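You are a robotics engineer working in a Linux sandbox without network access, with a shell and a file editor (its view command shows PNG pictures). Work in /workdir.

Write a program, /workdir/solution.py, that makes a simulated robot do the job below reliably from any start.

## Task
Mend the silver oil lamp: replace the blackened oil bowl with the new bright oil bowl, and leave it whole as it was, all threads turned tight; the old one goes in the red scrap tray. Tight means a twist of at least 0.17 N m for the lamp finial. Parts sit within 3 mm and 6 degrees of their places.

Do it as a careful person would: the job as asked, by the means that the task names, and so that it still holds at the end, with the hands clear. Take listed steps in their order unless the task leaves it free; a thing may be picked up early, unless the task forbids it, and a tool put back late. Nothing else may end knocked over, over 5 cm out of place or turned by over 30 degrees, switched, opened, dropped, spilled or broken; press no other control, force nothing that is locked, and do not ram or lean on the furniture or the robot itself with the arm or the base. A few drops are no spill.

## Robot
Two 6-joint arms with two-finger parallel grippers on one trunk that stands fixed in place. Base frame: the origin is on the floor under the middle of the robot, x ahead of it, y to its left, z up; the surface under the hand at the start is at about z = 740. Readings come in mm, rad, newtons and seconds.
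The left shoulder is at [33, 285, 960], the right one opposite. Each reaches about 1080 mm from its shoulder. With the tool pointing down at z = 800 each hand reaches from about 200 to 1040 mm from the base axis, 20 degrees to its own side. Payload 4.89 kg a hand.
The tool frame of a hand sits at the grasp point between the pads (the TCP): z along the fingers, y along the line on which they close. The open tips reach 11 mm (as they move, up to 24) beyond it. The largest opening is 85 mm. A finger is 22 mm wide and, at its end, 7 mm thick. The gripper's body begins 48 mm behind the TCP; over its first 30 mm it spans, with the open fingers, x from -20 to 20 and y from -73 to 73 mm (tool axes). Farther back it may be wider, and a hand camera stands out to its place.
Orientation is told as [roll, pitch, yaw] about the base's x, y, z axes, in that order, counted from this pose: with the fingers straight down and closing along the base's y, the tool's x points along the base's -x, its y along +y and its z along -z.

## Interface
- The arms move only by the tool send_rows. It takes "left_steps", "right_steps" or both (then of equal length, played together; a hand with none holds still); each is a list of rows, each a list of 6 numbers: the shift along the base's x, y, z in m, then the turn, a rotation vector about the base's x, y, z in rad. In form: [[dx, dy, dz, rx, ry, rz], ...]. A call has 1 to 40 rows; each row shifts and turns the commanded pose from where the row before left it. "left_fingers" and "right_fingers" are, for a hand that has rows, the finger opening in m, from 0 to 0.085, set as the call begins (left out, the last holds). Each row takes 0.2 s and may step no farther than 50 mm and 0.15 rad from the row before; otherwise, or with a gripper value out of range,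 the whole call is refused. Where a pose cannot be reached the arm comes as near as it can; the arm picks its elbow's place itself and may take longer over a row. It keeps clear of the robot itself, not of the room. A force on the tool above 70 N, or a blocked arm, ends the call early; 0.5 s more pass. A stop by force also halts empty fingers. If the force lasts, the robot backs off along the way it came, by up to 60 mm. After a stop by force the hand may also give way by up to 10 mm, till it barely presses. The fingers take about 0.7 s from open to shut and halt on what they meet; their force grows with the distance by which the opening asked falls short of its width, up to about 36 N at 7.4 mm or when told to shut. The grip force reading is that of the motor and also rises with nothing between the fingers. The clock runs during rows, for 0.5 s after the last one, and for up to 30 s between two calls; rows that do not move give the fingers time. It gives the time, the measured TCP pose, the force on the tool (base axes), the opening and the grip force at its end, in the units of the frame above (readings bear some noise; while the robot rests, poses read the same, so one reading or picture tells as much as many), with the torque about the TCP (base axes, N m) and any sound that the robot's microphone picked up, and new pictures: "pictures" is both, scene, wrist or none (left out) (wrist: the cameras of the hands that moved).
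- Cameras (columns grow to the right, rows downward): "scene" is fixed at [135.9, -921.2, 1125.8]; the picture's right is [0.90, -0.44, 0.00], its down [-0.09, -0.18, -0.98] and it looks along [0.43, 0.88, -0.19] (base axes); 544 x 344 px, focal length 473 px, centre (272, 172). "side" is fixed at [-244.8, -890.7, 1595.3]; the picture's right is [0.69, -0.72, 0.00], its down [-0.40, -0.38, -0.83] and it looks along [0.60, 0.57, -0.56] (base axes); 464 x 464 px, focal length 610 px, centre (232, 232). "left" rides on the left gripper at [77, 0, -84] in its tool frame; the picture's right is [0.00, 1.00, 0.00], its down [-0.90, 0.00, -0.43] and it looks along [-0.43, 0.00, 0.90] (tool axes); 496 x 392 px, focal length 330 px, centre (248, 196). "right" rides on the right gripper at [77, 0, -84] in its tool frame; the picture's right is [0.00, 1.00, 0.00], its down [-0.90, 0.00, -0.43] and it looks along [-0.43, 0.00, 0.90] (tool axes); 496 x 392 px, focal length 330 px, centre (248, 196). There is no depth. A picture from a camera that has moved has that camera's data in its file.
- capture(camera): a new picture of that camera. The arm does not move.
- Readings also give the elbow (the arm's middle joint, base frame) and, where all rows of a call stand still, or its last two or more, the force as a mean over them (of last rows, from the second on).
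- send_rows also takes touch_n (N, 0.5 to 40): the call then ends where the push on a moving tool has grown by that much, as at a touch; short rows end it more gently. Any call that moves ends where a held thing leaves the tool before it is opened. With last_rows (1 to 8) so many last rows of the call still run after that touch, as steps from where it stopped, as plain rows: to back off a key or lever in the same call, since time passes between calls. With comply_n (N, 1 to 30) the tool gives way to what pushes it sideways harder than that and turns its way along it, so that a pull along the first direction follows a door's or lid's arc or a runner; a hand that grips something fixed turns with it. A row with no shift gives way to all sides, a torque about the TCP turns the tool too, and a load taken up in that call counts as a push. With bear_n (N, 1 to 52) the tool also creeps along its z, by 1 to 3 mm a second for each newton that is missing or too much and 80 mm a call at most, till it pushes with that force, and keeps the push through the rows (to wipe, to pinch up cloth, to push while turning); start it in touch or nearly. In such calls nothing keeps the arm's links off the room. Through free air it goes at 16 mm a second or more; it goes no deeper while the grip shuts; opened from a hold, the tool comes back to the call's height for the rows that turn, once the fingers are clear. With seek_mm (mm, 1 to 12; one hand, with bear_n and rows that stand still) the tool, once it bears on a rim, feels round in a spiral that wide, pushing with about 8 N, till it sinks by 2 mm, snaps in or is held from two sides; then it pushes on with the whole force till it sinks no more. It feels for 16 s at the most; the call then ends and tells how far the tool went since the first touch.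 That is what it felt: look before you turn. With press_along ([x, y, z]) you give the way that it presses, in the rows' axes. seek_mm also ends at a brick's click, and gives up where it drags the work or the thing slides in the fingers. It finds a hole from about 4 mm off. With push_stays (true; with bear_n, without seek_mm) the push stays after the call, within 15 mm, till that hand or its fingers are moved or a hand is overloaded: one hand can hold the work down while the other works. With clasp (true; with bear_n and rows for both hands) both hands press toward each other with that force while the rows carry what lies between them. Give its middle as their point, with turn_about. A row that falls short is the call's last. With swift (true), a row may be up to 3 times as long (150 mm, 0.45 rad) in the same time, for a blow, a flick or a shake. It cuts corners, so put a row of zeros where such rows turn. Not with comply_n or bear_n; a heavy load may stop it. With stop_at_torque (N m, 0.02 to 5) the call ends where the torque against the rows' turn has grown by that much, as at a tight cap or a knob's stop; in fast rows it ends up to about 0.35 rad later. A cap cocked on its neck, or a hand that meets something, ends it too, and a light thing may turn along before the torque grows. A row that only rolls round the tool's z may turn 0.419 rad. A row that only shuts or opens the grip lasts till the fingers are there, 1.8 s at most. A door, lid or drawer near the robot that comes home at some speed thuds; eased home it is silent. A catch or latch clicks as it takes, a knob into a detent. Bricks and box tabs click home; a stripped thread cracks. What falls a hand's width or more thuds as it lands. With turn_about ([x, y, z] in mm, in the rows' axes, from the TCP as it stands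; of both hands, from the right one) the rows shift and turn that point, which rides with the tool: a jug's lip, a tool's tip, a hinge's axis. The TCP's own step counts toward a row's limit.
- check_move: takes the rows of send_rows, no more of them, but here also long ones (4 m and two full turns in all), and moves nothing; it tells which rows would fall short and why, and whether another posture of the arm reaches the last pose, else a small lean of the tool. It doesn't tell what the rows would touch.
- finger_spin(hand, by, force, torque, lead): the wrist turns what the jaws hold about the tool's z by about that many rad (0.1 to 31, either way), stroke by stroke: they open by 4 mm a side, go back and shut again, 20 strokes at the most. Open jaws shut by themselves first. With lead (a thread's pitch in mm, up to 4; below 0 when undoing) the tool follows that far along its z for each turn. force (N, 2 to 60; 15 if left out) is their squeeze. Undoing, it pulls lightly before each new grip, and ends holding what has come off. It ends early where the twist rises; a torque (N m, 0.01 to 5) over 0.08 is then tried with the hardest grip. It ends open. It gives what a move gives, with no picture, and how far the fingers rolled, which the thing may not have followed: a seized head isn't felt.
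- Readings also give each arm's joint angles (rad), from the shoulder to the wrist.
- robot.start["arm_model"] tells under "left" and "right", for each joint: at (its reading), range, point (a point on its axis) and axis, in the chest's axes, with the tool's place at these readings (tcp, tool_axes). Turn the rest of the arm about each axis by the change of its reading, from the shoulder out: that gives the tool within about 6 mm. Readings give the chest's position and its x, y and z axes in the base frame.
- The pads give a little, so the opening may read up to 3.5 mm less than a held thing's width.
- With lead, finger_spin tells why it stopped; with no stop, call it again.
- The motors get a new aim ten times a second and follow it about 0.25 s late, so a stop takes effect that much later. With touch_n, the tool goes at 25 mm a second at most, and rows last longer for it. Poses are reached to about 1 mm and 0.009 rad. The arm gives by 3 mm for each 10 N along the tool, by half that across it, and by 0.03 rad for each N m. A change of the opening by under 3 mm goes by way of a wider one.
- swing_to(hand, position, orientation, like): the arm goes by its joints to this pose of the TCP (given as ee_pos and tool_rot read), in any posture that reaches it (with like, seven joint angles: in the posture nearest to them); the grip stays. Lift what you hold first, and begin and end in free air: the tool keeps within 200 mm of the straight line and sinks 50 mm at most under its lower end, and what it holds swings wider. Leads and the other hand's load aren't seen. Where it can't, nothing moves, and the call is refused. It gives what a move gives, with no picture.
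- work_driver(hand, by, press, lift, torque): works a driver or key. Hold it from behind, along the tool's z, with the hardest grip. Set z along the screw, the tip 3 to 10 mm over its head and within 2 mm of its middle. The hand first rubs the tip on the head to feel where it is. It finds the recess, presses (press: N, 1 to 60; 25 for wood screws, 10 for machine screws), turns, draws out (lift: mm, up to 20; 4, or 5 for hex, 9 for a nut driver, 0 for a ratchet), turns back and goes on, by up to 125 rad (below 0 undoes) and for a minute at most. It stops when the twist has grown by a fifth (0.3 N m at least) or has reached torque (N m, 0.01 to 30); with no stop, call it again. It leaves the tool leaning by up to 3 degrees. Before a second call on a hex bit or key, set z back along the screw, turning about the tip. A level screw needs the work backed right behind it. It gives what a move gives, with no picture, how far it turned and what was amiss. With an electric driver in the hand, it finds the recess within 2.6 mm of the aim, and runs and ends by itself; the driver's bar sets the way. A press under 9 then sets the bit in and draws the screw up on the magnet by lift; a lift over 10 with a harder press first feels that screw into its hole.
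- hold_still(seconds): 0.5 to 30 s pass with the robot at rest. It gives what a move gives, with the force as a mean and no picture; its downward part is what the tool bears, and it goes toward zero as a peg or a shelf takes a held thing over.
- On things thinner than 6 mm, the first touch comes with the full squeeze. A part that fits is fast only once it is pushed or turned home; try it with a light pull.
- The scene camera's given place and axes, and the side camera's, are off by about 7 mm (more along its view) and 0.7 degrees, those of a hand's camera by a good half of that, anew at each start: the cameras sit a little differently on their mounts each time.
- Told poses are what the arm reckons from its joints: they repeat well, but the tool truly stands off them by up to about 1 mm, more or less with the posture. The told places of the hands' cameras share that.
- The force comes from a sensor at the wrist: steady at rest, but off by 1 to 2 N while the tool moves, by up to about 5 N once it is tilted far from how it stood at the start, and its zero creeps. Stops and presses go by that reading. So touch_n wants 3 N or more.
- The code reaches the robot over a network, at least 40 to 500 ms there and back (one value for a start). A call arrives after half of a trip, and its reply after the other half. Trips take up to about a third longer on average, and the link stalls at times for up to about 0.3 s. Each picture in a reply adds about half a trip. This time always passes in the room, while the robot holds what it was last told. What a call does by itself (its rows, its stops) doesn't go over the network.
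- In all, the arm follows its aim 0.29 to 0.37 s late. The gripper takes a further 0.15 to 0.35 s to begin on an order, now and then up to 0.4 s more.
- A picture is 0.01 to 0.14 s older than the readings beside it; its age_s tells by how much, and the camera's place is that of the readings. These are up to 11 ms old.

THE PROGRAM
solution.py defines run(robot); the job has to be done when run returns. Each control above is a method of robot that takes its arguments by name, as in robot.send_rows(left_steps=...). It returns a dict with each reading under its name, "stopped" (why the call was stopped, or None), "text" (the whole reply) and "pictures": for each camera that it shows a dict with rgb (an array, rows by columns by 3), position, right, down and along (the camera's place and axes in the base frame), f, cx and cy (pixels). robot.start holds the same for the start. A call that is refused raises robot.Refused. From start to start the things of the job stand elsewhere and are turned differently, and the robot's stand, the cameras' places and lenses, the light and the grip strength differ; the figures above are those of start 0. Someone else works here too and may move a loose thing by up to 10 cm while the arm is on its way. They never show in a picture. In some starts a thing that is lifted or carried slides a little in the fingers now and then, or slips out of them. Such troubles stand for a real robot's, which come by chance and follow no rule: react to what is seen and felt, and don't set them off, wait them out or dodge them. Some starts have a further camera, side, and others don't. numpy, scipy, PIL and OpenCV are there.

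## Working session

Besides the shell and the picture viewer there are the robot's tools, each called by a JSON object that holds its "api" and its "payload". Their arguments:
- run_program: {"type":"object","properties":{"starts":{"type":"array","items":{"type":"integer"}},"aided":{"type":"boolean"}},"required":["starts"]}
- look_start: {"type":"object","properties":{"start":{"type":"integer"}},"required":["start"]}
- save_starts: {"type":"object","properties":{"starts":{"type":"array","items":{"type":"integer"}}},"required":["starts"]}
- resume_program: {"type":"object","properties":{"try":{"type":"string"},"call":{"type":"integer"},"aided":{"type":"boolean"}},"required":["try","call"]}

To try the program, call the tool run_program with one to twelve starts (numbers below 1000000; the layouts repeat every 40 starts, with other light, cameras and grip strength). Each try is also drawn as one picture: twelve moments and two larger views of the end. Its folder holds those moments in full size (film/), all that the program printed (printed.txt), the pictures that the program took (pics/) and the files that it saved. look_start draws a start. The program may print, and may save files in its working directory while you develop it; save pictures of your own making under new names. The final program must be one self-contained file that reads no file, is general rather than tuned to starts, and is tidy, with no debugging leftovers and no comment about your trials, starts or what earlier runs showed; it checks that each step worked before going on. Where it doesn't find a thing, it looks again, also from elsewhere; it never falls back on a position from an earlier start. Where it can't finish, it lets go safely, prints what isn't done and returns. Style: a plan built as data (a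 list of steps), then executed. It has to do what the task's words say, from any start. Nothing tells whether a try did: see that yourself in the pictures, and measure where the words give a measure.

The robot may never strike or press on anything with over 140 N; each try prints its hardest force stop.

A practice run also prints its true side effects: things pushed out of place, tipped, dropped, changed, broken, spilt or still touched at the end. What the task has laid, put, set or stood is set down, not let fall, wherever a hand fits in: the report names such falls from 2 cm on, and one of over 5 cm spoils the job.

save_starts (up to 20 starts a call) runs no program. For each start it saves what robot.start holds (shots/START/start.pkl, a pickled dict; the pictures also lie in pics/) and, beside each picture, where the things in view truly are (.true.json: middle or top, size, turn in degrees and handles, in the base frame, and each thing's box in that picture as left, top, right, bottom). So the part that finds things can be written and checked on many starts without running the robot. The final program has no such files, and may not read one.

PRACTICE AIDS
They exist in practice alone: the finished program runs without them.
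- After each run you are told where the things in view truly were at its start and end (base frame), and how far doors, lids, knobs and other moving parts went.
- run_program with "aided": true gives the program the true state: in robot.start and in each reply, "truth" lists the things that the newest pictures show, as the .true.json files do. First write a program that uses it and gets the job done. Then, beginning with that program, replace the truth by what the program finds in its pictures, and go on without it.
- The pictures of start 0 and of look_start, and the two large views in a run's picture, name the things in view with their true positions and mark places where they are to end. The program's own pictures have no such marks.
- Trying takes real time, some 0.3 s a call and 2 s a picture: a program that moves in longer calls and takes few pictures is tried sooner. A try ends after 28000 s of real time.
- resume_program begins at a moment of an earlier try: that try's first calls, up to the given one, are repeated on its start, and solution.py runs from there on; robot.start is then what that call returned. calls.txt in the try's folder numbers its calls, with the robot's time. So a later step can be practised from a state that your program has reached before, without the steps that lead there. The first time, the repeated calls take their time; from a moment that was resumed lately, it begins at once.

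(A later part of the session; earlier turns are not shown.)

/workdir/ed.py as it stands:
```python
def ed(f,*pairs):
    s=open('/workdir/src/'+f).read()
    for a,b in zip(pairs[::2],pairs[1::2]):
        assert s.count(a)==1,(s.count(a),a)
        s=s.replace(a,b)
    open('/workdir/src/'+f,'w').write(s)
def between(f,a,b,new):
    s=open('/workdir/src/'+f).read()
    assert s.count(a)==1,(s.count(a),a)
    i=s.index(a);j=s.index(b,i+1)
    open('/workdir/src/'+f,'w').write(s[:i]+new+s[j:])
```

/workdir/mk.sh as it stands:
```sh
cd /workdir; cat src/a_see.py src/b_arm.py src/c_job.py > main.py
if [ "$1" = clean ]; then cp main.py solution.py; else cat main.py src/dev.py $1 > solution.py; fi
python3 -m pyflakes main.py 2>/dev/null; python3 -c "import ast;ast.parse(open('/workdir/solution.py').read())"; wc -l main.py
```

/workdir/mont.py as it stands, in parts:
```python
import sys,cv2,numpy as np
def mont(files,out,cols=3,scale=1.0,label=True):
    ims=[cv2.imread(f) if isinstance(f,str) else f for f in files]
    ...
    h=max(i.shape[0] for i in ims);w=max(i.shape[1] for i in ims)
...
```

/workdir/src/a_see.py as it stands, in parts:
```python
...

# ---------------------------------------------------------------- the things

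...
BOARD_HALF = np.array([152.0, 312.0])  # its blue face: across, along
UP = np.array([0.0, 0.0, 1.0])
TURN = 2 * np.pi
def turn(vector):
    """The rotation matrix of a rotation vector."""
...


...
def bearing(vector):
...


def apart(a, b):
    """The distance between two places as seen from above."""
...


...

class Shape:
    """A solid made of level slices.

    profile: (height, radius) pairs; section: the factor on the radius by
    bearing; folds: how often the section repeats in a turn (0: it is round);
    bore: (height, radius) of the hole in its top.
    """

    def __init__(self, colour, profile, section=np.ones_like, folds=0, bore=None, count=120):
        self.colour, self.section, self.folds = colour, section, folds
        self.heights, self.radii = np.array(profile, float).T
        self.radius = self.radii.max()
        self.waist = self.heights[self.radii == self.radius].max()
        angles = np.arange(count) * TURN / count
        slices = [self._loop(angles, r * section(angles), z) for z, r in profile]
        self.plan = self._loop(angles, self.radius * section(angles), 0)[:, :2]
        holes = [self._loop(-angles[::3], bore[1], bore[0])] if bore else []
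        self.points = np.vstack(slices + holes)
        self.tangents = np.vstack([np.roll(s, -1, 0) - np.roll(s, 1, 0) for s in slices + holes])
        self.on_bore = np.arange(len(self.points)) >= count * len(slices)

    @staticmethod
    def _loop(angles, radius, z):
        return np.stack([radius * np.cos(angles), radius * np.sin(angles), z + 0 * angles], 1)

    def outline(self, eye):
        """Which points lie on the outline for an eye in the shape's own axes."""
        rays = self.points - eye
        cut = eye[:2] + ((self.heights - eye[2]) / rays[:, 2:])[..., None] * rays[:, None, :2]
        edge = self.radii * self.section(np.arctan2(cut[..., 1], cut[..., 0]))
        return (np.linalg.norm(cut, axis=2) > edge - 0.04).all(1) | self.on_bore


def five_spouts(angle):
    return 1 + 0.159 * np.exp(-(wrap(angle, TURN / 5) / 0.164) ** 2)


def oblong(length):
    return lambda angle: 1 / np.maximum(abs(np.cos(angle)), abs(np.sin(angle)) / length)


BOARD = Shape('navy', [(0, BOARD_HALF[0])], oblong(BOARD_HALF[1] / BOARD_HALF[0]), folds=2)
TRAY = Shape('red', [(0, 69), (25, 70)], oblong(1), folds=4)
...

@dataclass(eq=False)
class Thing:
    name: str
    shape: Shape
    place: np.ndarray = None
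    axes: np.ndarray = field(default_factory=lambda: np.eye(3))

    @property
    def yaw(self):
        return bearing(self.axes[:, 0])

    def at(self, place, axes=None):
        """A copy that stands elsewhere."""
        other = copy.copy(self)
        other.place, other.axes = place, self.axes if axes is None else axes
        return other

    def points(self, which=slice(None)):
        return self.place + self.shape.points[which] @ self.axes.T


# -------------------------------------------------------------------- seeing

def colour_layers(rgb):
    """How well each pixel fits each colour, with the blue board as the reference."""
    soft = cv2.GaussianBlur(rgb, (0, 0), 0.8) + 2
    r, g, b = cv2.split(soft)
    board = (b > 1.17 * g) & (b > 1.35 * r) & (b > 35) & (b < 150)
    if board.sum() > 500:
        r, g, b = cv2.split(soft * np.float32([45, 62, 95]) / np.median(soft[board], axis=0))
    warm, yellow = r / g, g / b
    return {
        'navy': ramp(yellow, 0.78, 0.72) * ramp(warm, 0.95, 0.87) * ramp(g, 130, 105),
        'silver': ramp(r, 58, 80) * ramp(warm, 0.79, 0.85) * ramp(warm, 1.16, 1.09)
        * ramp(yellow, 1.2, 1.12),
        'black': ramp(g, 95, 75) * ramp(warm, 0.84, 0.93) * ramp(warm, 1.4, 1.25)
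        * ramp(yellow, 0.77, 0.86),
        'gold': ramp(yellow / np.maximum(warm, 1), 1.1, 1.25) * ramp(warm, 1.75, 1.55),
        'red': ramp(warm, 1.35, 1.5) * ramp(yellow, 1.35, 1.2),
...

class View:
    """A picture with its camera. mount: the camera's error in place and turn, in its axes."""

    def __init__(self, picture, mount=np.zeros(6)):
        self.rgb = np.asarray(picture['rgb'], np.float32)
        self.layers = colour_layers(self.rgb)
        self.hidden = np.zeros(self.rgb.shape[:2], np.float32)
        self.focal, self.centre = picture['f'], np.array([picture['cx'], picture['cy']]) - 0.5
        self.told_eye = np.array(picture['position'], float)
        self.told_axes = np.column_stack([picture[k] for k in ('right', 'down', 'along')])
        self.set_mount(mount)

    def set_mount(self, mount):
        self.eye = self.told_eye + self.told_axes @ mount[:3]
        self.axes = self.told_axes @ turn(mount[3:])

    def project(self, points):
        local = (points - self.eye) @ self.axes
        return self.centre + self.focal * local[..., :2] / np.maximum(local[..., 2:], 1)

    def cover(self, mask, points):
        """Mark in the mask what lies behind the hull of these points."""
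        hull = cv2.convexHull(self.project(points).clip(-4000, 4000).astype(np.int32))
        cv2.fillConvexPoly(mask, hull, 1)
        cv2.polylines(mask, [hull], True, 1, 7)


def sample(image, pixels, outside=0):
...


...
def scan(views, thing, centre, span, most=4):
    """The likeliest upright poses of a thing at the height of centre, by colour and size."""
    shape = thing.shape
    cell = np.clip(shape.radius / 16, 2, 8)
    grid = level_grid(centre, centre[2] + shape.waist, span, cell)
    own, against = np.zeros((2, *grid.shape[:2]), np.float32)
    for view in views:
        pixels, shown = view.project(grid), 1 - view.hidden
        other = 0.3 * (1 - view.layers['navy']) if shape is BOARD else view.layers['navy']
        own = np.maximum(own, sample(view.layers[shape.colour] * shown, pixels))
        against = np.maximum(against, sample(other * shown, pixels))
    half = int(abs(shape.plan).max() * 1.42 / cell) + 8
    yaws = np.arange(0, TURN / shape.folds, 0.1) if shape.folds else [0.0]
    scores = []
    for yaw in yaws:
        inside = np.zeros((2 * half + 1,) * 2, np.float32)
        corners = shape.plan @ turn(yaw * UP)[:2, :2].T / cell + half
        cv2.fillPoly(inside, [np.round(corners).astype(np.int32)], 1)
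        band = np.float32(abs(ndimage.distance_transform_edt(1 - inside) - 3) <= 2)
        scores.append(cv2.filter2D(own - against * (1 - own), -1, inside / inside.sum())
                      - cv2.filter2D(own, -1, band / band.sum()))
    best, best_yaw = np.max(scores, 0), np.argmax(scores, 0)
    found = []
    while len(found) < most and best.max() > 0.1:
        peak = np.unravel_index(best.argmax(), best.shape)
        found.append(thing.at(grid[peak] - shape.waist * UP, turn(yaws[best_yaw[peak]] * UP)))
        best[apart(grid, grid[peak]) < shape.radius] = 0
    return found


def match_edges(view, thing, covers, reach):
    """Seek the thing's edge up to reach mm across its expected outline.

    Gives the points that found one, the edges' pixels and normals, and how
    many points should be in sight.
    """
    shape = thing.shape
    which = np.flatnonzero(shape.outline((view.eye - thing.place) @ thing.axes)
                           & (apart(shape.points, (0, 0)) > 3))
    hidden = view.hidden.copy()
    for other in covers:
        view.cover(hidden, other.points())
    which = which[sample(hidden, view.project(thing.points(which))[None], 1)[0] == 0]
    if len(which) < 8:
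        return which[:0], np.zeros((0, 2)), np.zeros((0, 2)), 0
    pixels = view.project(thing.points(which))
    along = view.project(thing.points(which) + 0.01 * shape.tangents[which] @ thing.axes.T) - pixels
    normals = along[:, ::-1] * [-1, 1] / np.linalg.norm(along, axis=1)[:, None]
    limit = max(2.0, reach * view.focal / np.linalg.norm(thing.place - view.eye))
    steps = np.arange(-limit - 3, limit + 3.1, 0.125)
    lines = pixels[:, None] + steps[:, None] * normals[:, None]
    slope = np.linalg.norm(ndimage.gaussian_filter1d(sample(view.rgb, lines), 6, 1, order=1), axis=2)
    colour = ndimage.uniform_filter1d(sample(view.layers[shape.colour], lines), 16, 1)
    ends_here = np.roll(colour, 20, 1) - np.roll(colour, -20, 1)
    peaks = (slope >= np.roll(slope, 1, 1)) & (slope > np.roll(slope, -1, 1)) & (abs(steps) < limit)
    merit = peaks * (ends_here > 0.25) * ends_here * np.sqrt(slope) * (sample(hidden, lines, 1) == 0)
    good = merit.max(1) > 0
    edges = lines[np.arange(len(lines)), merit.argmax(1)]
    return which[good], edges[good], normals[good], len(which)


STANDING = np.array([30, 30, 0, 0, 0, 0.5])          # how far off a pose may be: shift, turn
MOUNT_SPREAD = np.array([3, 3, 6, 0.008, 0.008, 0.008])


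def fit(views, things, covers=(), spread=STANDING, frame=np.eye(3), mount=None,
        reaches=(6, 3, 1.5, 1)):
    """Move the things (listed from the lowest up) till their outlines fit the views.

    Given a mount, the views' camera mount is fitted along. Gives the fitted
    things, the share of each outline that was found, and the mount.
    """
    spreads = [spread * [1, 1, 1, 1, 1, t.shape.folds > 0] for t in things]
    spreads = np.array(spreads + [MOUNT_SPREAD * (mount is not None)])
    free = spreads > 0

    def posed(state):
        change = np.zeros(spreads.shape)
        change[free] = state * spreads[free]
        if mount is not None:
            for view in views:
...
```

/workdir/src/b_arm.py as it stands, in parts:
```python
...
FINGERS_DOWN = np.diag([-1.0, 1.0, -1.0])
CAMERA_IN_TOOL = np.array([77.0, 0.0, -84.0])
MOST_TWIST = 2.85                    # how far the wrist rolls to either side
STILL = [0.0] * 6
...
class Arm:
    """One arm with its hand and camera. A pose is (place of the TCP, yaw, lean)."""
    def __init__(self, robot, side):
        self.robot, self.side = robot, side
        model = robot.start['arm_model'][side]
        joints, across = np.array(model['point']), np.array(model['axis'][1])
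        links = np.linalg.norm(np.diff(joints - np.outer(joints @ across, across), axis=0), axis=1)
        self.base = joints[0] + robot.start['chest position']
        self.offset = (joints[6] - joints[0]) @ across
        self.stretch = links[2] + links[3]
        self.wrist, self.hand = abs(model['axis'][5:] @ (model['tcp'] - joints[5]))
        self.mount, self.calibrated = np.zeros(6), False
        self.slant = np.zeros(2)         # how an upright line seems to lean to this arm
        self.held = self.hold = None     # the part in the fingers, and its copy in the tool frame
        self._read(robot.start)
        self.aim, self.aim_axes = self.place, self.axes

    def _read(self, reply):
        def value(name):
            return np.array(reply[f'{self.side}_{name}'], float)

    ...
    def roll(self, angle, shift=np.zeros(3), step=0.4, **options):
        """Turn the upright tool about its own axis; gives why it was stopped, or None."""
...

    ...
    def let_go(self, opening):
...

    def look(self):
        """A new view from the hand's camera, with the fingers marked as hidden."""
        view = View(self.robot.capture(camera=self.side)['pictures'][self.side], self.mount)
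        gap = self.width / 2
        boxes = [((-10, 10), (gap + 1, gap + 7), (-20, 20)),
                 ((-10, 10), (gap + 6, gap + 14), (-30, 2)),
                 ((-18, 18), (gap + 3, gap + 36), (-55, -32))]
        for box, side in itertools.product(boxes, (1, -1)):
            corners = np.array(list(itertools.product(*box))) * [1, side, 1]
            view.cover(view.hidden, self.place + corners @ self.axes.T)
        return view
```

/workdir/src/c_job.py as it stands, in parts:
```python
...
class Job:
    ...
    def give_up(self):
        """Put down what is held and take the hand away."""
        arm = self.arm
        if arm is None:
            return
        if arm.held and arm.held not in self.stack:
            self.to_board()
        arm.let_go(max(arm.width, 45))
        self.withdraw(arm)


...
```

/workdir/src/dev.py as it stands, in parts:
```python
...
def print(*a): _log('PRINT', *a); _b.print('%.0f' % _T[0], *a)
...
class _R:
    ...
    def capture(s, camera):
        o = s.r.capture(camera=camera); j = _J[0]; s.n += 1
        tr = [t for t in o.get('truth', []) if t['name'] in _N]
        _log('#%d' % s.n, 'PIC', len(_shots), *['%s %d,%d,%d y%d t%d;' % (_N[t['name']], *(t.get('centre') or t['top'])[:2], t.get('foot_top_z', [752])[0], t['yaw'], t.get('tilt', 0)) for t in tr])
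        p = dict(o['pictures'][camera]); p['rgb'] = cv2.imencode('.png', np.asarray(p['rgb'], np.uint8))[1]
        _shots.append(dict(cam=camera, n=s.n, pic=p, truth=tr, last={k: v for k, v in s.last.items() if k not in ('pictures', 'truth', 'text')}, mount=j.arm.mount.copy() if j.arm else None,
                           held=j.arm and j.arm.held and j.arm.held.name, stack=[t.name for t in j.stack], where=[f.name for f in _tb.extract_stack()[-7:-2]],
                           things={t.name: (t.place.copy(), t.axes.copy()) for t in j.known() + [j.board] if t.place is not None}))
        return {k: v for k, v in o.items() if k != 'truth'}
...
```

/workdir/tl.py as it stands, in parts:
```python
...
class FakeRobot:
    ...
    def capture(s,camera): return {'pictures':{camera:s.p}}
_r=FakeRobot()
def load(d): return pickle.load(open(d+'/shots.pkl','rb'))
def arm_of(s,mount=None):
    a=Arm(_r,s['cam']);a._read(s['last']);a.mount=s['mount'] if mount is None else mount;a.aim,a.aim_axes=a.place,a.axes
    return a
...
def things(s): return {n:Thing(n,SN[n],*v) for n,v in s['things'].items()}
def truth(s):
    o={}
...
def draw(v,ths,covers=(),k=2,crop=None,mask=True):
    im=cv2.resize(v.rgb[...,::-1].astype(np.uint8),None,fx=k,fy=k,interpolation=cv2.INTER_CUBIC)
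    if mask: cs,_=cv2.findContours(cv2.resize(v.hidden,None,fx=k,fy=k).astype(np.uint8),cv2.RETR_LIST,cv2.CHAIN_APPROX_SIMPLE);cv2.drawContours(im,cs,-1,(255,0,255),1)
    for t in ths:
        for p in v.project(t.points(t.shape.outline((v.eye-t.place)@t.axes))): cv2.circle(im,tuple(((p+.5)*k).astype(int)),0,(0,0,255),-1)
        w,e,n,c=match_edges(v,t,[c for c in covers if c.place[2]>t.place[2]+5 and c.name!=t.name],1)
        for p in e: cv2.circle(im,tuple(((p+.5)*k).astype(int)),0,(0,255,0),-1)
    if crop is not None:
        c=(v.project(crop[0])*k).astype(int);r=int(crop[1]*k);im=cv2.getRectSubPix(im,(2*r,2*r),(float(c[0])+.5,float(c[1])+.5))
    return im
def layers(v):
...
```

View /workdir/v/a.png

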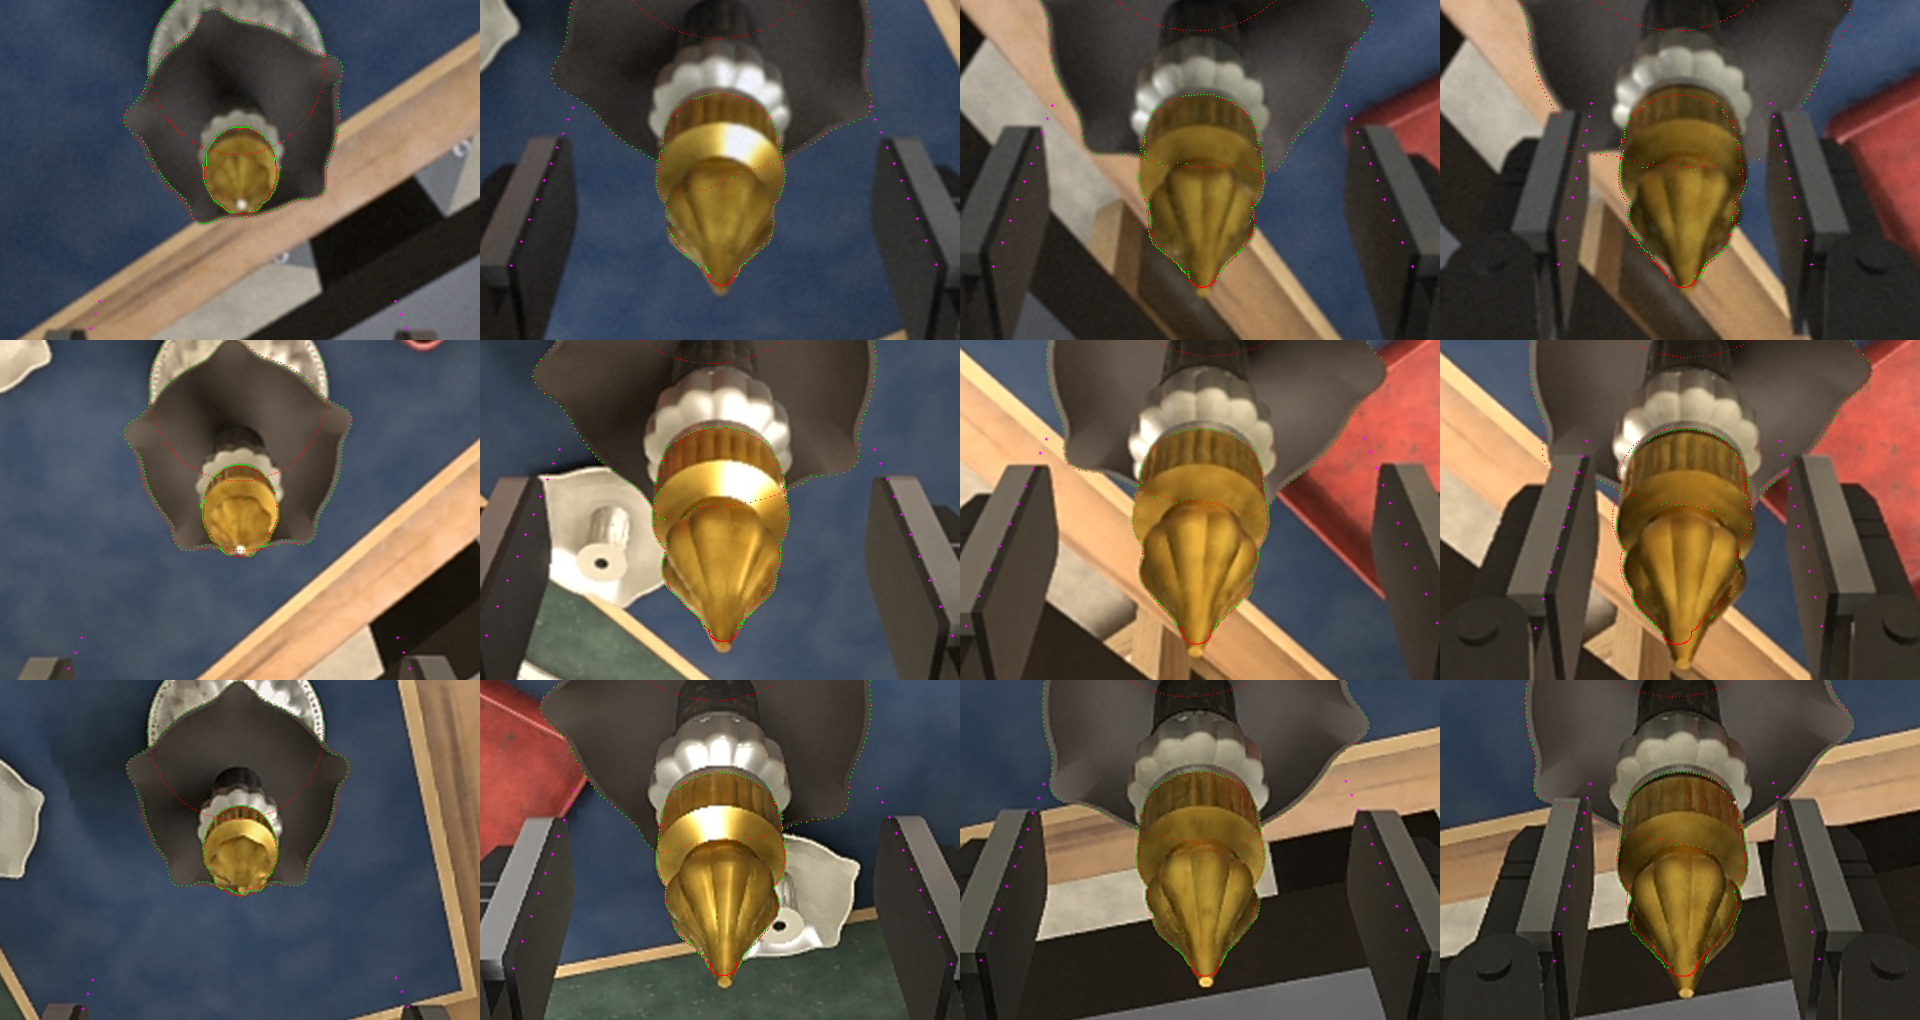

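```bash
cd /workdir && python3 - <<'EOF'
from ed import *
between('a_see.py',"class View:","    def set_mount",'''def camera_pose(picture):
    axes = np.column_stack([picture[name] for name in ('right', 'down', 'along')])
    return np.array(picture['position'], float), axes


class View:
    """A picture with its camera. mount: the camera's error in place and turn, in its axes."""

    def __init__(self, picture, pose=None, mount=np.zeros(6)):
        self.rgb = np.asarray(picture['rgb'], np.float32)
        self.layers = colour_layers(self.rgb)
        self.hidden = np.zeros(self.rgb.shape[:2], np.float32)
        self.focal, self.centre = picture['f'], np.array([picture['cx'], picture['cy']]) - 0.5
        self.told_eye, self.told_axes = pose or camera_pose(picture)
        self.set_mount(mount)

''')
ed('b_arm.py',"CAMERA_IN_TOOL = np.array([77.0, 0.0, -84.0])\n","",
"""        self.aim, self.aim_axes = self.place, self.axes

    def _read""","""        self.aim, self.aim_axes = self.place, self.axes
        eye, axes = camera_pose(robot.start['pictures'][side])
        self.eye, self.eye_axes = (eye - self.place) @ self.axes, self.axes.T @ axes

    def _read""",
"""        view = View(self.robot.capture(camera=self.side)['pictures'][self.side], self.mount)
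""","""        picture = self.robot.capture(camera=self.side)['pictures'][self.side]
        pose = self.place + self.axes @ self.eye, self.axes @ self.eye_axes
        view = View(picture, pose, self.mount)
""")
ed('c_job.py',"CAMERA_IN_TOOL","arm.eye","arm.let_go(max(arm.width, 45))","arm.let_go(50)")
s=open('tl.py').read()
s=s.replace("def load(d): return pickle.load(open(d+'/shots.pkl','rb'))","""def load(d):
    S=pickle.load(open(d+'/shots.pkl','rb'))
    return S""").replace("a.aim,a.aim_axes=a.place,a.axes","a.aim,a.aim_axes=a.place,a.axes;a.eye,a.eye_axes=s.get('eye',(a.eye,a.eye_axes))")
open('tl.py','w').write(s)
ed('dev.py',"held=j.arm and","eye=(j.arm.eye, j.arm.eye_axes), slant=j.arm.slant, held=j.arm and")
EOF
sh mk.sh; cat > t_cal.py <<'EOF'
from tl import *
np.set_printoptions(precision=2)
for st in (0,1,2,4,5,9):
    d=f'runs/012_start{st}';S=load(d)
    for cam in ('left','right'):
        C=[s for s in S if 'calibrate' in s['where'] and s['cam']==cam][:4]
        if not C: continue
        T=things(C[-1]);marks=[T['lamp']]+[T[n] for n in C[-1]['stack'] if n!='collar']
        V=[view(s,np.zeros(6)) for s in C]
        f,sh,m=fit(V,marks,[T['collar']]*('collar' in C[-1]['stack']),mount=C[-1]['mount'],reaches=(12,7,4,2,1,1))
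        print(st,cam,m*[1,1,1,1e3,1e3,1e3],truth(C[0])['lamp'].place[:2],f[0].place[:2],*[(t.place-f[0].place)[:2] for t in f[1:]],np.array(sh))
        print('      per view',*[(fit([v],f[:1],f[1:])[0][0].place-f[0].place)[:2] for v in V],'|',*[(fit([v],f[-1:])[0][0].place-f[-1].place)[:2] for v in V])
        for s in S:
            if s['cam']==cam and s['n']>=C[0]['n']: s['mount']=m
    pickle.dump(S,open(d+'/shots.pkl','wb'))
for s in (0,1,2,5):
    FakeRobot.start=pickle.load(open(f'shots/{s}/start.pkl','rb'));print([Arm(FakeRobot(),h).eye for h in ('left','right')])
EOF
python3 t_cal.py
```

```text
1129 main.py
0 right [ 0.5  -2.19 -8.46 -2.85  5.31  0.62] [433. -93.] [432.95 -92.96] [-0.03  0.16] [0.07 0.34] [1.   0.86 0.82]
      per view [ 0.04 -0.1 ] [ 0.16 -0.05] [-0.24  0.01] [0.03 0.14] | [-0.24  0.06] [ 0.29 -0.55] [-0.14 -0.09] [0.04 0.01]
1 right [ 0.74 -2.5   2.59 -5.08 -1.59 -1.8 ] [ 428. -153.] [ 427.28 -153.9 ] [0.37 0.07] [0.43 0.13] [0.97 0.68 0.72]
      per view [-0.   -0.36] [-0.11  0.06] [-0.22 -0.01] [0.69 0.06] | [-0.45 -0.11] [-0.22 -0.12] [-0.12  0.02] [0.07 0.08]
2 right [-1.43 -0.42 -8.26 -8.25 -0.64  1.52] [330. -13.] [330.03 -13.68] [0.13 0.33] [-0.04  0.46] [1.   0.78 0.77]
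      per view [-0.16 -0.27] [-0.04 -0.03] [-0.15 -0.1 ] [0.27 0.52] | [-0.04 -0.36] [-0.01 -0.36] [-0.07 -0.06] [0.16 0.23]
4 left [-1.59 -4.08 -4.8  -0.9   3.51  4.8 ] [364.  85.] [363.57  85.62] [ 0.15 -0.14] [ 0.05 -0.19] [1.   0.84 0.76]
      per view [-0.17  0.1 ] [-0.25  0.13] [-0.04 -0.11] [ 0.2 -0. ] | [-0.07  0.62] [-0.24 -0.46] [0.11 0.03] [ 0.24 -0.02]
5 right [ 0.22 -3.14  1.14  2.24  1.98  1.7 ] [388. -52.] [388.57 -52.15] [-0.18 -0.1 ] [-0.15 -0.03] [1.   0.9  0.83]
      per view [-0.02  0.11] [0.23 0.07] [-0.13 -0.09] [0.05 0.07] | [-0.14  0.17] [ 0.03 -0.18] [-0.11 -0.13] [0.23 0.08]
9 left [-0.47 -0.35 -0.11 -3.22 -0.21 -2.82] [803.  35.] [802.75  35.45] [ 0.11 -0.06] [-0.  -0.2] [1.   0.79 0.73]
      per view [-0.03 -0.19] [0.19 0.25] [-0.37  0.1 ] [ 0.26 -0.15] | [0.01 0.21] [ 0.49 -0.13] [0. 0.] [0.26 0.08]
9 right [-0.01 -0.91 -0.37 -7.48 -0.78  0.64] [803.  35.] [802.64  35.17] [0.06 0.03] [1.   0.84]
      per view [0.08 0.02] [-0.    0.15] [-0.08 -0.14] [0.11 0.04] | [ 0.07 -0.04] [-0.07  0.03] [0.01 0.  ] [-0.01 -0.  ]
[array([ 76.9 ,  -0.65, -84.4 ]), array([ 75.67,   0.47, -84.55])]
[array([ 76.4 ,  -0.45, -84.5 ]), array([ 76.57,   0.9 , -84.35])]
[array([ 76.2,  -0.7, -84.7]), array([ 76.47,   1.7 , -84.75])]
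[array([ 77.47,   0.15, -84.75]), array([ 75.83,  -0.8 , -84.75])]
```

```bash
cd /workdir && cat > t_cal2.py <<'EOF'
from tl import *
np.set_printoptions(precision=1)
E=np.array([77,0,-84.]);c,sn=np.cos(.445),np.sin(.445);EA=np.array([[0,1,0],[-c,0,-sn],[-sn,0,c]]).T
for st in (0,1,2,4,5,9):
    d=f'runs/012_start{st}';S=load(d)
    C=[s for s in S if 'calibrate' in s['where']][:4]
    o=[]
    for s in C+S[6:9]:
        a=arm_of(s);e,ax=camera_pose(s['pic']);R=ax@EA.T
        o.append((Rotation.from_matrix(R@a.axes.T).as_rotvec()*1000,e-R@E-a.place))
    print(st,*[x[0] for x in o]);print('  ',*[x[1] for x in o])
    T=things(C[-1]);marks=[T['lamp']]+[T[n] for n in C[-1]['stack'] if n!='collar']
    for mode in 'tcp','mix','cam':
        V=[view(s,np.zeros(6)) for s in C]
        for v,s in zip(V,C):
            e,ax=camera_pose(s['pic'])
            if mode=='cam': v.told_eye,v.told_axes=e,ax
            if mode=='mix': v.told_eye,v.told_axes=arm_of(s).place+ax@EA.T@E,ax
        f,sh,m=fit(V,marks,[T['collar']],mount=C[-1]['mount'],reaches=(12,7,4,2,1,1))
        r=[np.sqrt(np.mean([apart(fit([v],f[i:i+1],f[i+1:])[0][0].place,f[i].place)**2 for v in V])) for i in range(3)]
        print('      ',mode,*['%.2f'%x for x in r],(f[2].place-f[0].place)[:2])
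print(S[3]['pic']['position'],S[3]['pic']['along'])
EOF
python3 t_cal2.py
```

```text
0 [ 0.3  0.9 -0.3] [ 0.1  0.7 -0.2] [-0.2  0.9 -0.3] [-0.5 -0.1 -0.5] [-0.6 -0.7  1.9] [-0.4 -0.9 -0.2] [-0.2 -0.   1.3]
   [1.2 0.1 0.7] [1.1 0.6 0.8] [1.5 0.5 0.6] [1.  0.5 0.8] [1.3 0.4 1.1] [1.1 0.3 0.7] [0.9 0.5 0.8]
       tcp 0.17 0.20 0.35 [0.1 0.3]
       mix 0.16 0.16 0.34 [0.2 0.4]
       cam 0.17 0.17 0.34 [0.2 0.3]
1 [-0.2 -0.9  0.5] [-1.7  0.5 -0.8] [-0.1 -0.6 -1.4] [-1.2 -0.2 -0.8] [-1.5  0.   0.8] [-1.4  0.3 -0.4] [-0.5 -1.4  0.3]
   [0.4 1.  0.8] [0.3 1.4 0.6] [0.2 1.3 0.5] [0.1 1.1 0.6] [0.4 1.  0.9] [0.1 0.8 0.6] [-0.2  1.   0.8]
       tcp 0.41 0.62 0.28 [0.4 0.1]
       mix 0.36 0.63 0.30 [0.3 0.3]
       cam 0.37 0.66 0.27 [0.2 0.4]
2 [-0.7  1.6  0.5] [-0.6  0.4  2.3] [-0.6  1.9  1.5] [-0.3  1.   1.5] [-1.1  0.8  1.8] [-0.  -0.2  2.2] [0.3 1.9 3.5]
   [0.4 1.8 0.5] [0.3 1.5 0.8] [0.2 1.6 0.7] [0.4 1.2 0.7] [0.3 1.4 0.8] [0.4 1.4 0.7] [0.3 1.5 0.9]
       tcp 0.34 0.53 0.30 [-0.   0.5]
       mix 0.39 0.51 0.35 [0.2 0.5]
       cam 0.28 0.48 0.23 [0.2 0.5]
4 [-0.5 -0.9  0.4] [-0.5 -1.6 -0.8] [ 1.  -0.7 -1.6] [-0.3 -1.1 -0. ] [-0.3 -0.7 -0.8] [-0.1  0.4  0.1] [ 0.4 -0.6  0.3]
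   [-0.  -0.7  0.8] [ 0.1 -0.4  0.8] [-0.1 -0.6  0.8] [-0.  -0.3  0.8] [-0.3 -0.5  0.7] [-0.  -0.2  0.9] [-0.1 -0.3  0.6]
       tcp 0.21 0.23 0.43 [ 0.  -0.2]
       mix 0.14 0.20 0.40 [-0.1 -0.2]
       cam 0.17 0.24 0.32 [-0.1 -0.1]
5 [-1.6 -2.7 -0.8] [ 0.2 -2.5 -1.2] [-0.7 -3.7 -0.7] [-0.5 -3.9 -0.1] [ 0.4 -3.8  1. ] [-0.5 -3.9 -0.2] [-0.8 -3.2 -0.5]
   [ 1.5 -0.8  1.1] [ 1.2 -0.8  0.5] [ 1.2 -0.8  0.7] [ 1.3 -1.1  0.5] [ 1.1 -1.1  1.1] [ 1.3 -1.2  0.7] [ 1.2 -1.2  1.1]
       tcp 0.16 0.26 0.21 [-0.2 -0. ]
       mix 0.21 0.31 0.21 [-0.9  0.1]
       cam 0.25 0.40 0.21 [-0.8  0.2]
9 [ 1.8 -1.   1.3] [1.1 0.9 1. ] [ 1.1 -1.1  1.9] [1.9 0.2 0. ] [ 2.  -0.6  1.8] [ 1.  -0.9  1.5] [ 1.1 -0.9  0.7]
   [0.4 0.1 0.4] [-0.1 -0.   0.9] [ 0.5 -0.3  0.7] [ 0.4 -0.2  0.6] [ 0.2 -0.4  0.5] [ 0.4 -0.2  0.7] [0.1 0.1 0.8]
       tcp 0.31 0.45 0.31 [ 0.  -0.2]
       mix 0.21 0.36 0.35 [-0.1 -0.6]
       cam 0.41 0.38 0.46 [-0.  -0.6]
[ 725.6   37.2 1041.8] [ 0.4 -0.  -0.9]
```

```bash
cd /workdir && python3 - <<'EOF'
from ed import *
between('a_see.py',"class Shape:","def five_spouts",'''class Shape:
    """A solid round an upright axis, as a net of short edges.

    profile: (height, radius) pairs; section: the factor on the radius by
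    bearing; folds: how often the section repeats in a turn (0: it is round);
    face: the radii of the circles that bound its bright top face, below 0 for
    a hole; lying: its tilt when it lies on its side.
    """

    def __init__(self, colour, profile, top, section=np.ones_like, folds=0, face=(), lying=None):
        self.colour, self.top, self.section = colour, top, section
        self.folds, self.lying = folds, lying
        self.heights, self.radii = np.array(profile, float).T
        self.waist = self.heights[self.radii == self.radii.max()].max()
        angles = np.linspace(0, TURN, 180 if self.radii.max() > 20 else 90, endpoint=False)
        ring = np.column_stack([np.cos(angles), np.sin(angles), 0 * angles])
        plan = ring * section(angles)[:, None]
        self.plan = self.radii.max() * plan[:, :2]
        self.radius = np.linalg.norm(self.plan, axis=1).max()
        self.hull = np.vstack([r * plan + z * UP for z, r in profile])

        levels = np.union1d(self.heights, np.arange(*self.heights[[0, -1]], self.radius / 14))
        net = np.array([np.interp(z, self.heights, self.radii) * plan + z * UP for z in levels])
        around, upward = np.roll(net, -1, 1) - np.roll(net, 1, 1), np.diff(net, axis=0)
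        walls, lid = np.cross(around[1:], upward), np.broadcast_to(UP, net[:1].shape)
        # Each edge: its middle, its direction, the normals of the faces on its left and right.
        edges = [(net, around, np.vstack([walls, lid]), np.vstack([-lid, walls])),
                 (net[1:] - upward / 2, upward, walls, np.roll(walls, -1, 1))]
        edges += [(abs(r) * ring + top * UP, r * np.cross(UP, ring), lid, -lid) for r in face]
        self.points, self.tangents, self.left, self.right = (
            np.vstack([group.reshape(-1, 3) for group in column]) for column in zip(*edges))
        self.on_face = np.arange(len(self.points))[::-1] < len(face) * len(angles)

    def outline(self, eye):
        """The edges that bound the shape for an eye in its own axes, and their directions."""
        rays = eye - self.points
        left, right = (self.left * rays).sum(1), (self.right * rays).sum(1)
        which = np.flatnonzero(np.where(self.on_face, left > 0, left * right < 0))
        rays = rays[which] / np.linalg.norm(rays[which], axis=1)[:, None]
        x, y, z = (self.points[which, None] + np.arange(-40, 40, 1.5)[:, None] * rays[:, None]).T
        solid = np.interp(z, self.heights, self.radii, 0, 0) * self.section(np.arctan2(y, x))
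        which = which[(np.hypot(x, y) > solid - 0.1).all(0) | self.on_face[which]]
        return which, self.tangents[which] * np.sign(left[which, None])


''')
between('a_see.py',"BOARD = Shape(","@dataclass",'''BOARD = Shape('navy', [(0, BOARD_HALF[0])], 0, oblong(BOARD_HALF[1] / BOARD_HALF[0]), folds=2)
TRAY = Shape('red', [(0, 69), (25, 70)], 25, oblong(1), folds=4)
FOOT = Shape('silver', [(5, 51.9)], 32)
OLD_BOWL = Shape('black', [(14, 42.2)], 34, five_spouts, folds=5)
NEW_BOWL = Shape('silver', [(14, 42.2)], 34, five_spouts, folds=5, face=[-3.4])
COLLAR = Shape('silver', [(0, 12.2), (3, 12.2), (4.5, 10), (9, 15.3), (19, 15.3), (23.5, 10),
                          (25, 12.2), (28, 12.2)], 28, face=[-3.4, 12.2], lying=1.57)
FINIAL = Shape('gold', [(0, 11.8), (0.8, 12.4), (13, 12.4), (16, 7.5), (18.5, 7.6), (23, 9.7),
                        (25, 9.8), (27, 9.1), (33, 5.2), (36, 3.5), (42, 1)], 42, lying=1.76)


''')
between('a_see.py',"    def points(self, which=slice","# ------",'''    @property
    def lies(self):
        return self.axes[2, 2] < 0.6

    @property
    def middle(self):
        """The point of its axis that a small part is best held by."""
        return self.place + 13 * self.axes[:, 2]

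    @property
    def hull(self):
        return self.place + self.shape.hull @ self.axes.T

    @property
    def lowest(self):
        return min(self.place[2], self.hull[:, 2].min())

    def points(self, which):
        return self.place + self.shape.points[which] @ self.axes.T

    def stood(self, place):
        """A copy that stands upright at a place."""
        return self.at(place, turn(self.yaw * UP))

    def laid(self, place, direction):
        """A copy that lies on its side over a place, its top toward a bearing."""
        other = self.at(place, turn(direction * UP) @ turn([0, self.shape.lying, 0]))
        return other.at(2 * place - [*other.middle[:2], other.lowest])


''')
ed('a_see.py',"        return bearing(self.axes[:, 0])","        return bearing(self.axes[:, 1]) - np.pi / 2",
'"""A copy that stands elsewhere."""','"""A copy in another pose."""',
"half = int(abs(shape.plan).max() * 1.42 / cell) + 8","half = int(shape.radius / cell) + 8",
"if shape.folds else [0.0]","if shape.folds else [thing.yaw]",
"t.shape.folds > 0]","t.shape.folds > 0 or t.lies]")
between('a_see.py',"    shape = thing.shape\n    which = np.flatnonzero","STANDING =",'''    hidden = view.hidden.copy()
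    for other in covers:
        view.cover(hidden, other.hull)
    which, tangents = thing.shape.outline((view.eye - thing.place) @ thing.axes)
    shown = sample(hidden, view.project(thing.points(which))[None], 1)[0] == 0
    if shown.sum() < 8:
        return which[:0], np.zeros((0, 2)), np.zeros((0, 2)), 0
    which, tangents = which[shown], tangents[shown] @ thing.axes.T
    pixels = view.project(thing.points(which))
    along = view.project(thing.points(which) + 0.01 * tangents) - pixels
    normals = along[:, ::-1] * [-1, 1] / (np.linalg.norm(along, axis=1)[:, None] + 1e-12)
    limit = max(2.0, reach * view.focal / np.linalg.norm(thing.place - view.eye))
    steps = np.arange(-limit - 3, limit + 3.1, 0.125)
    lines = pixels[:, None] + steps[:, None] * normals[:, None]
    rgb = sample(view.rgb, lines)
    slope = np.linalg.norm(ndimage.gaussian_filter1d(rgb, 6, 1, order=1), axis=2)
    # An outline ends the thing's colour; a circle of its top face ends the brightness.
    inside = np.where(thing.shape.on_face[which, None], 1.5 * np.log(rgb.mean(2) + 10),
                      sample(view.layers[thing.shape.colour], lines))
    inside = ndimage.uniform_filter1d(inside, 16, 1)
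    ends_here = np.roll(inside, 20, 1) - np.roll(inside, -20, 1)
    peaks = (slope >= np.roll(slope, 1, 1)) & (slope > np.roll(slope, -1, 1)) & (abs(steps) < limit)
    merit = peaks * (ends_here > 0.25) * ends_here * np.sqrt(slope) * (sample(hidden, lines, 1) == 0)
    good = merit.max(1) > 0
    edges = lines[np.arange(len(lines)), merit.argmax(1)]
    return which[good], edges[good], normals[good], len(which)


''')
s=open('tl.py').read()
s=s.replace("t.shape.outline((v.eye-t.place)@t.axes))","t.shape.outline((v.eye-t.place)@t.axes)[0])")
open('tl.py','w').write(s)
EOF
sh mk.sh; cat > t_hold.py <<'EOF'
from tl import *
np.set_printoptions(precision=1)
ims=[]
for st in (1,2,4,5,9):
    S=load(f'runs/012_start{st}')
    for s in S:
        if not s['held']: continue
        v=view(s);a=arm_of(s);t=things(s)[s['held']];t0=time.time()
        (f,),(sh,),_=fit([v],[t],spread=np.array([4,1,4,.005,.08,.1]),frame=a.axes)
        (g,),(sg,),_=fit([v],[t])
        print(st,s['held'][:6],'prior',(t.place-a.place)@a.axes,'free',(f.place-a.place)@a.axes,'t%.1f %.2f'%(np.degrees(np.arccos(f.axes[2,2])),sh),'xy',(g.place-a.place)@a.axes,'%.2f'%sg,'err',g.place-truth(s)[s['held']].place,'%.3f'%(time.time()-t0))
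S=load('runs/012_start0')
for i in (12,13,14):
    v=view(S[i]);t=Thing('f',FINIAL,np.array([420,20,752.]))
    g=scan([v],t,t.place,130)[0]
    r=[fit([v],[q]) for q in [g]+[g.laid(g.place,d) for d in np.arange(12)*TURN/12]]
    print([int(x[1][0]*100) for x in r]);b=max(r,key=lambda x:x[1][0])[0][0];print(b.place+21*b.axes[:,2],np.degrees(bearing(b.axes[:,2])),S[i]['truth'][3]['centre'])
    ims.append(draw(v,[b],k=5,crop=(b.middle,45)))
mont(ims,'v/a.png',3)
EOF
python3 t_hold.py
```

```text
1170 main.py
1 finial prior [-0.   0.  28.9] free [-1.7 -0.2 30.5] t2.0 0.75 xy [-1.1 -0.1 28.9] 0.76 err [-0.9 -0.3  0. ] 0.041
1 collar prior [-0.4  0.  28.9] free [ 0.3  0.  28.7] t0.5 0.70 xy [ 0.1 -0.  28.9] 0.69 err [-0.5 -0.3  0.8] 0.085
1 blacke prior [-0.1  0.  36. ] free [ 0.5 -0.1 35.3] t0.2 0.99 xy [ 0.2 -0.2 36. ] 0.91 err [-0.7 -0.6  0.4] 0.042
1 bright prior [-0.3  0.  36.3] free [ 1.1 -0.1 36. ] t0.3 0.93 xy [ 0.7 -0.2 36.3] 0.92 err [-1.5 -0.3  1.3] 0.075
1 bright prior [-0.3 -0.  36.8] free [ 0.6 -0.2 35.7] t0.3 0.94 xy [-0.2 -0.2 36.8] 0.69 err [-0.5 -0.   0.2] 0.071
1 collar prior [ 0.2  0.  28.8] free [ 2.5 -0.1 27.8] t0.2 0.82 xy [ 1.6 -0.1 28.8] 0.79 err [-0.2  0.2 -0.9] 0.067
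2 finial prior [ 0.6 -0.  28.4] free [-2.   0.1 31.4] t4.2 0.69 xy [-1.   0.1 28.4] 0.66 err [-0.4 -0.6  0.2] 0.043
2 collar prior [ 0.7  0.  28.7] free [-0.5  0.1 30.1] t1.9 0.81 xy [ 1.7  0.1 28.7] 0.77 err [ 0.5 -0.3 -0.4] 0.065
2 blacke prior [ 0.1 -0.  36.7] free [ 1.1 -0.2 36.2] t0.6 0.99 xy [ 0.8 -0.1 36.7] 0.94 err [ 0.1 -0.6  0.6] 0.030
2 bright prior [-0.1  0.  36.5] free [ 1.2 -0.1 35.6] t0.4 0.91 xy [ 0.5 -0.1 36.5] 0.81 err [0.  0.1 0.2] 0.072
2 collar prior [ 0.3  0.  27.6] free [ 1.9  0.1 27.1] t0.6 0.83 xy [ 1.7  0.1 27.6] 0.84 err [ 0.4 -0.2  0.7] 0.079
4 finial prior [-0.1  0.  28.5] free [-0.3  0.2 29.5] t1.7 0.86 xy [-0.   0.1 28.5] 0.86 err [0.1 0.4 0.1] 0.045
4 collar prior [ 0.3  0.  29.7] free [ 0.5  0.1 29.4] t0.1 0.90 xy [ 0.1  0.1 29.7] 0.90 err [0.3 0.1 0.1] 0.074
4 blacke prior [ 0.3 -0.  36.7] free [ 0.6  0.2 48.6] t0.2 1.00 xy [ 1.6 -1.7 36.7] 0.12 err [-2.4 -0.4 12. ] 0.037
4 bright prior [ 0.9 -0.  36.8] free [ 1.2  0.1 36.2] t0.1 0.94 xy [ 0.7  0.2 36.8] 0.91 err [0.4 0.5 0.1] 0.070
4 collar prior [-0.2  0.  28.5] free [ 0.1  0.  28.4] t0.1 0.84 xy [ 0.   0.  28.5] 0.85 err [0.2 0.3 0.1] 0.074
5 finial prior [-0.1 -0.  27.8] free [-1.6  0.  31.1] t4.2 0.73 xy [-0.5  0.1 27.8] 0.69 err [ 0.   1.  -0.1] 0.053
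5 collar prior [ 0.2  0.  29.4] free [ 1.2  0.  29.1] t0.4 0.90 xy [ 1.   0.  29.4] 0.90 err [ 0.5 -0.   0.1] 0.080
5 blacke prior [-0.6  0.  36.7] free [ 0.1  0.2 36.3] t0.3 0.99 xy [-0.1  0.2 36.7] 0.99 err [ 0.8 -0.2 -0.4] 0.042
5 bright prior [ 0.3  0.  36.3] free [ 1.4  0.2 35.8] t0.4 0.86 xy [ 1.4 -0.  36.3] 0.83 err [0.2 0.6 0.4] 0.081
5 collar prior [ 0.1 -0.  28. ] free [ 0.7  0.1 28.2] t0.3 0.79 xy [ 1.   0.1 28. ] 0.79 err [-0.1  0.4  0. ] 0.081
9 finial prior [ 0.1 -0.  28.3] free [-0.7 -0.1 30.4] t2.9 0.79 xy [ 0.1 -0.1 28.3] 0.79 err [-0.4  0.4  0.1] 0.053
9 collar prior [-0.1 -0.  28.9] free [ 0.4 -0.1 28.7] t0.3 0.88 xy [ 0.3 -0.1 28.9] 0.89 err [0.3 0.6 0.4] 0.079
9 blacke prior [12.6 -0.  37.8] free [13.1 -0.2 38. ] t2.1 0.55 xy [13.3 -0.1 37.5] 0.68 err [-0.3 -0.3  0.4] 0.045
9 bright prior [ 0.1  0.  36. ] free [ 0.6 -0.2 35.5] t0.3 0.92 xy [ 0.3 -0.2 36. ] 0.91 err [-0.2  0.8 -0. ] 0.083
9 collar prior [ 0.   0.  28.3] free [ 1.8 -0.1 27.8] t0.3 0.84 xy [ 1.2 -0.1 28.3] 0.84 err [-0.  -0.1 -0. ] 0.074
[38, 87, 14, 25, 25, 12, 20, 22, 16, 25, 22, 15, 88]
[433.4   7.5 762.7] -15.942409015841847 [434.0, 7.0, 762.0]
[70, 69, 33, 29, 30, 30, 29, 25, 31, 31, 30, 32, 70]
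[433.6   7.7 762.7] -15.383465755479714 [434.0, 7.0, 762.0]
[31, 92, 16, 16, 21, 8, 19, 18, 14, 24, 26, 18, 92]
[433.3   7.4 762.7] -16.219421864601394 [434.0, 7.0, 762.0]
```

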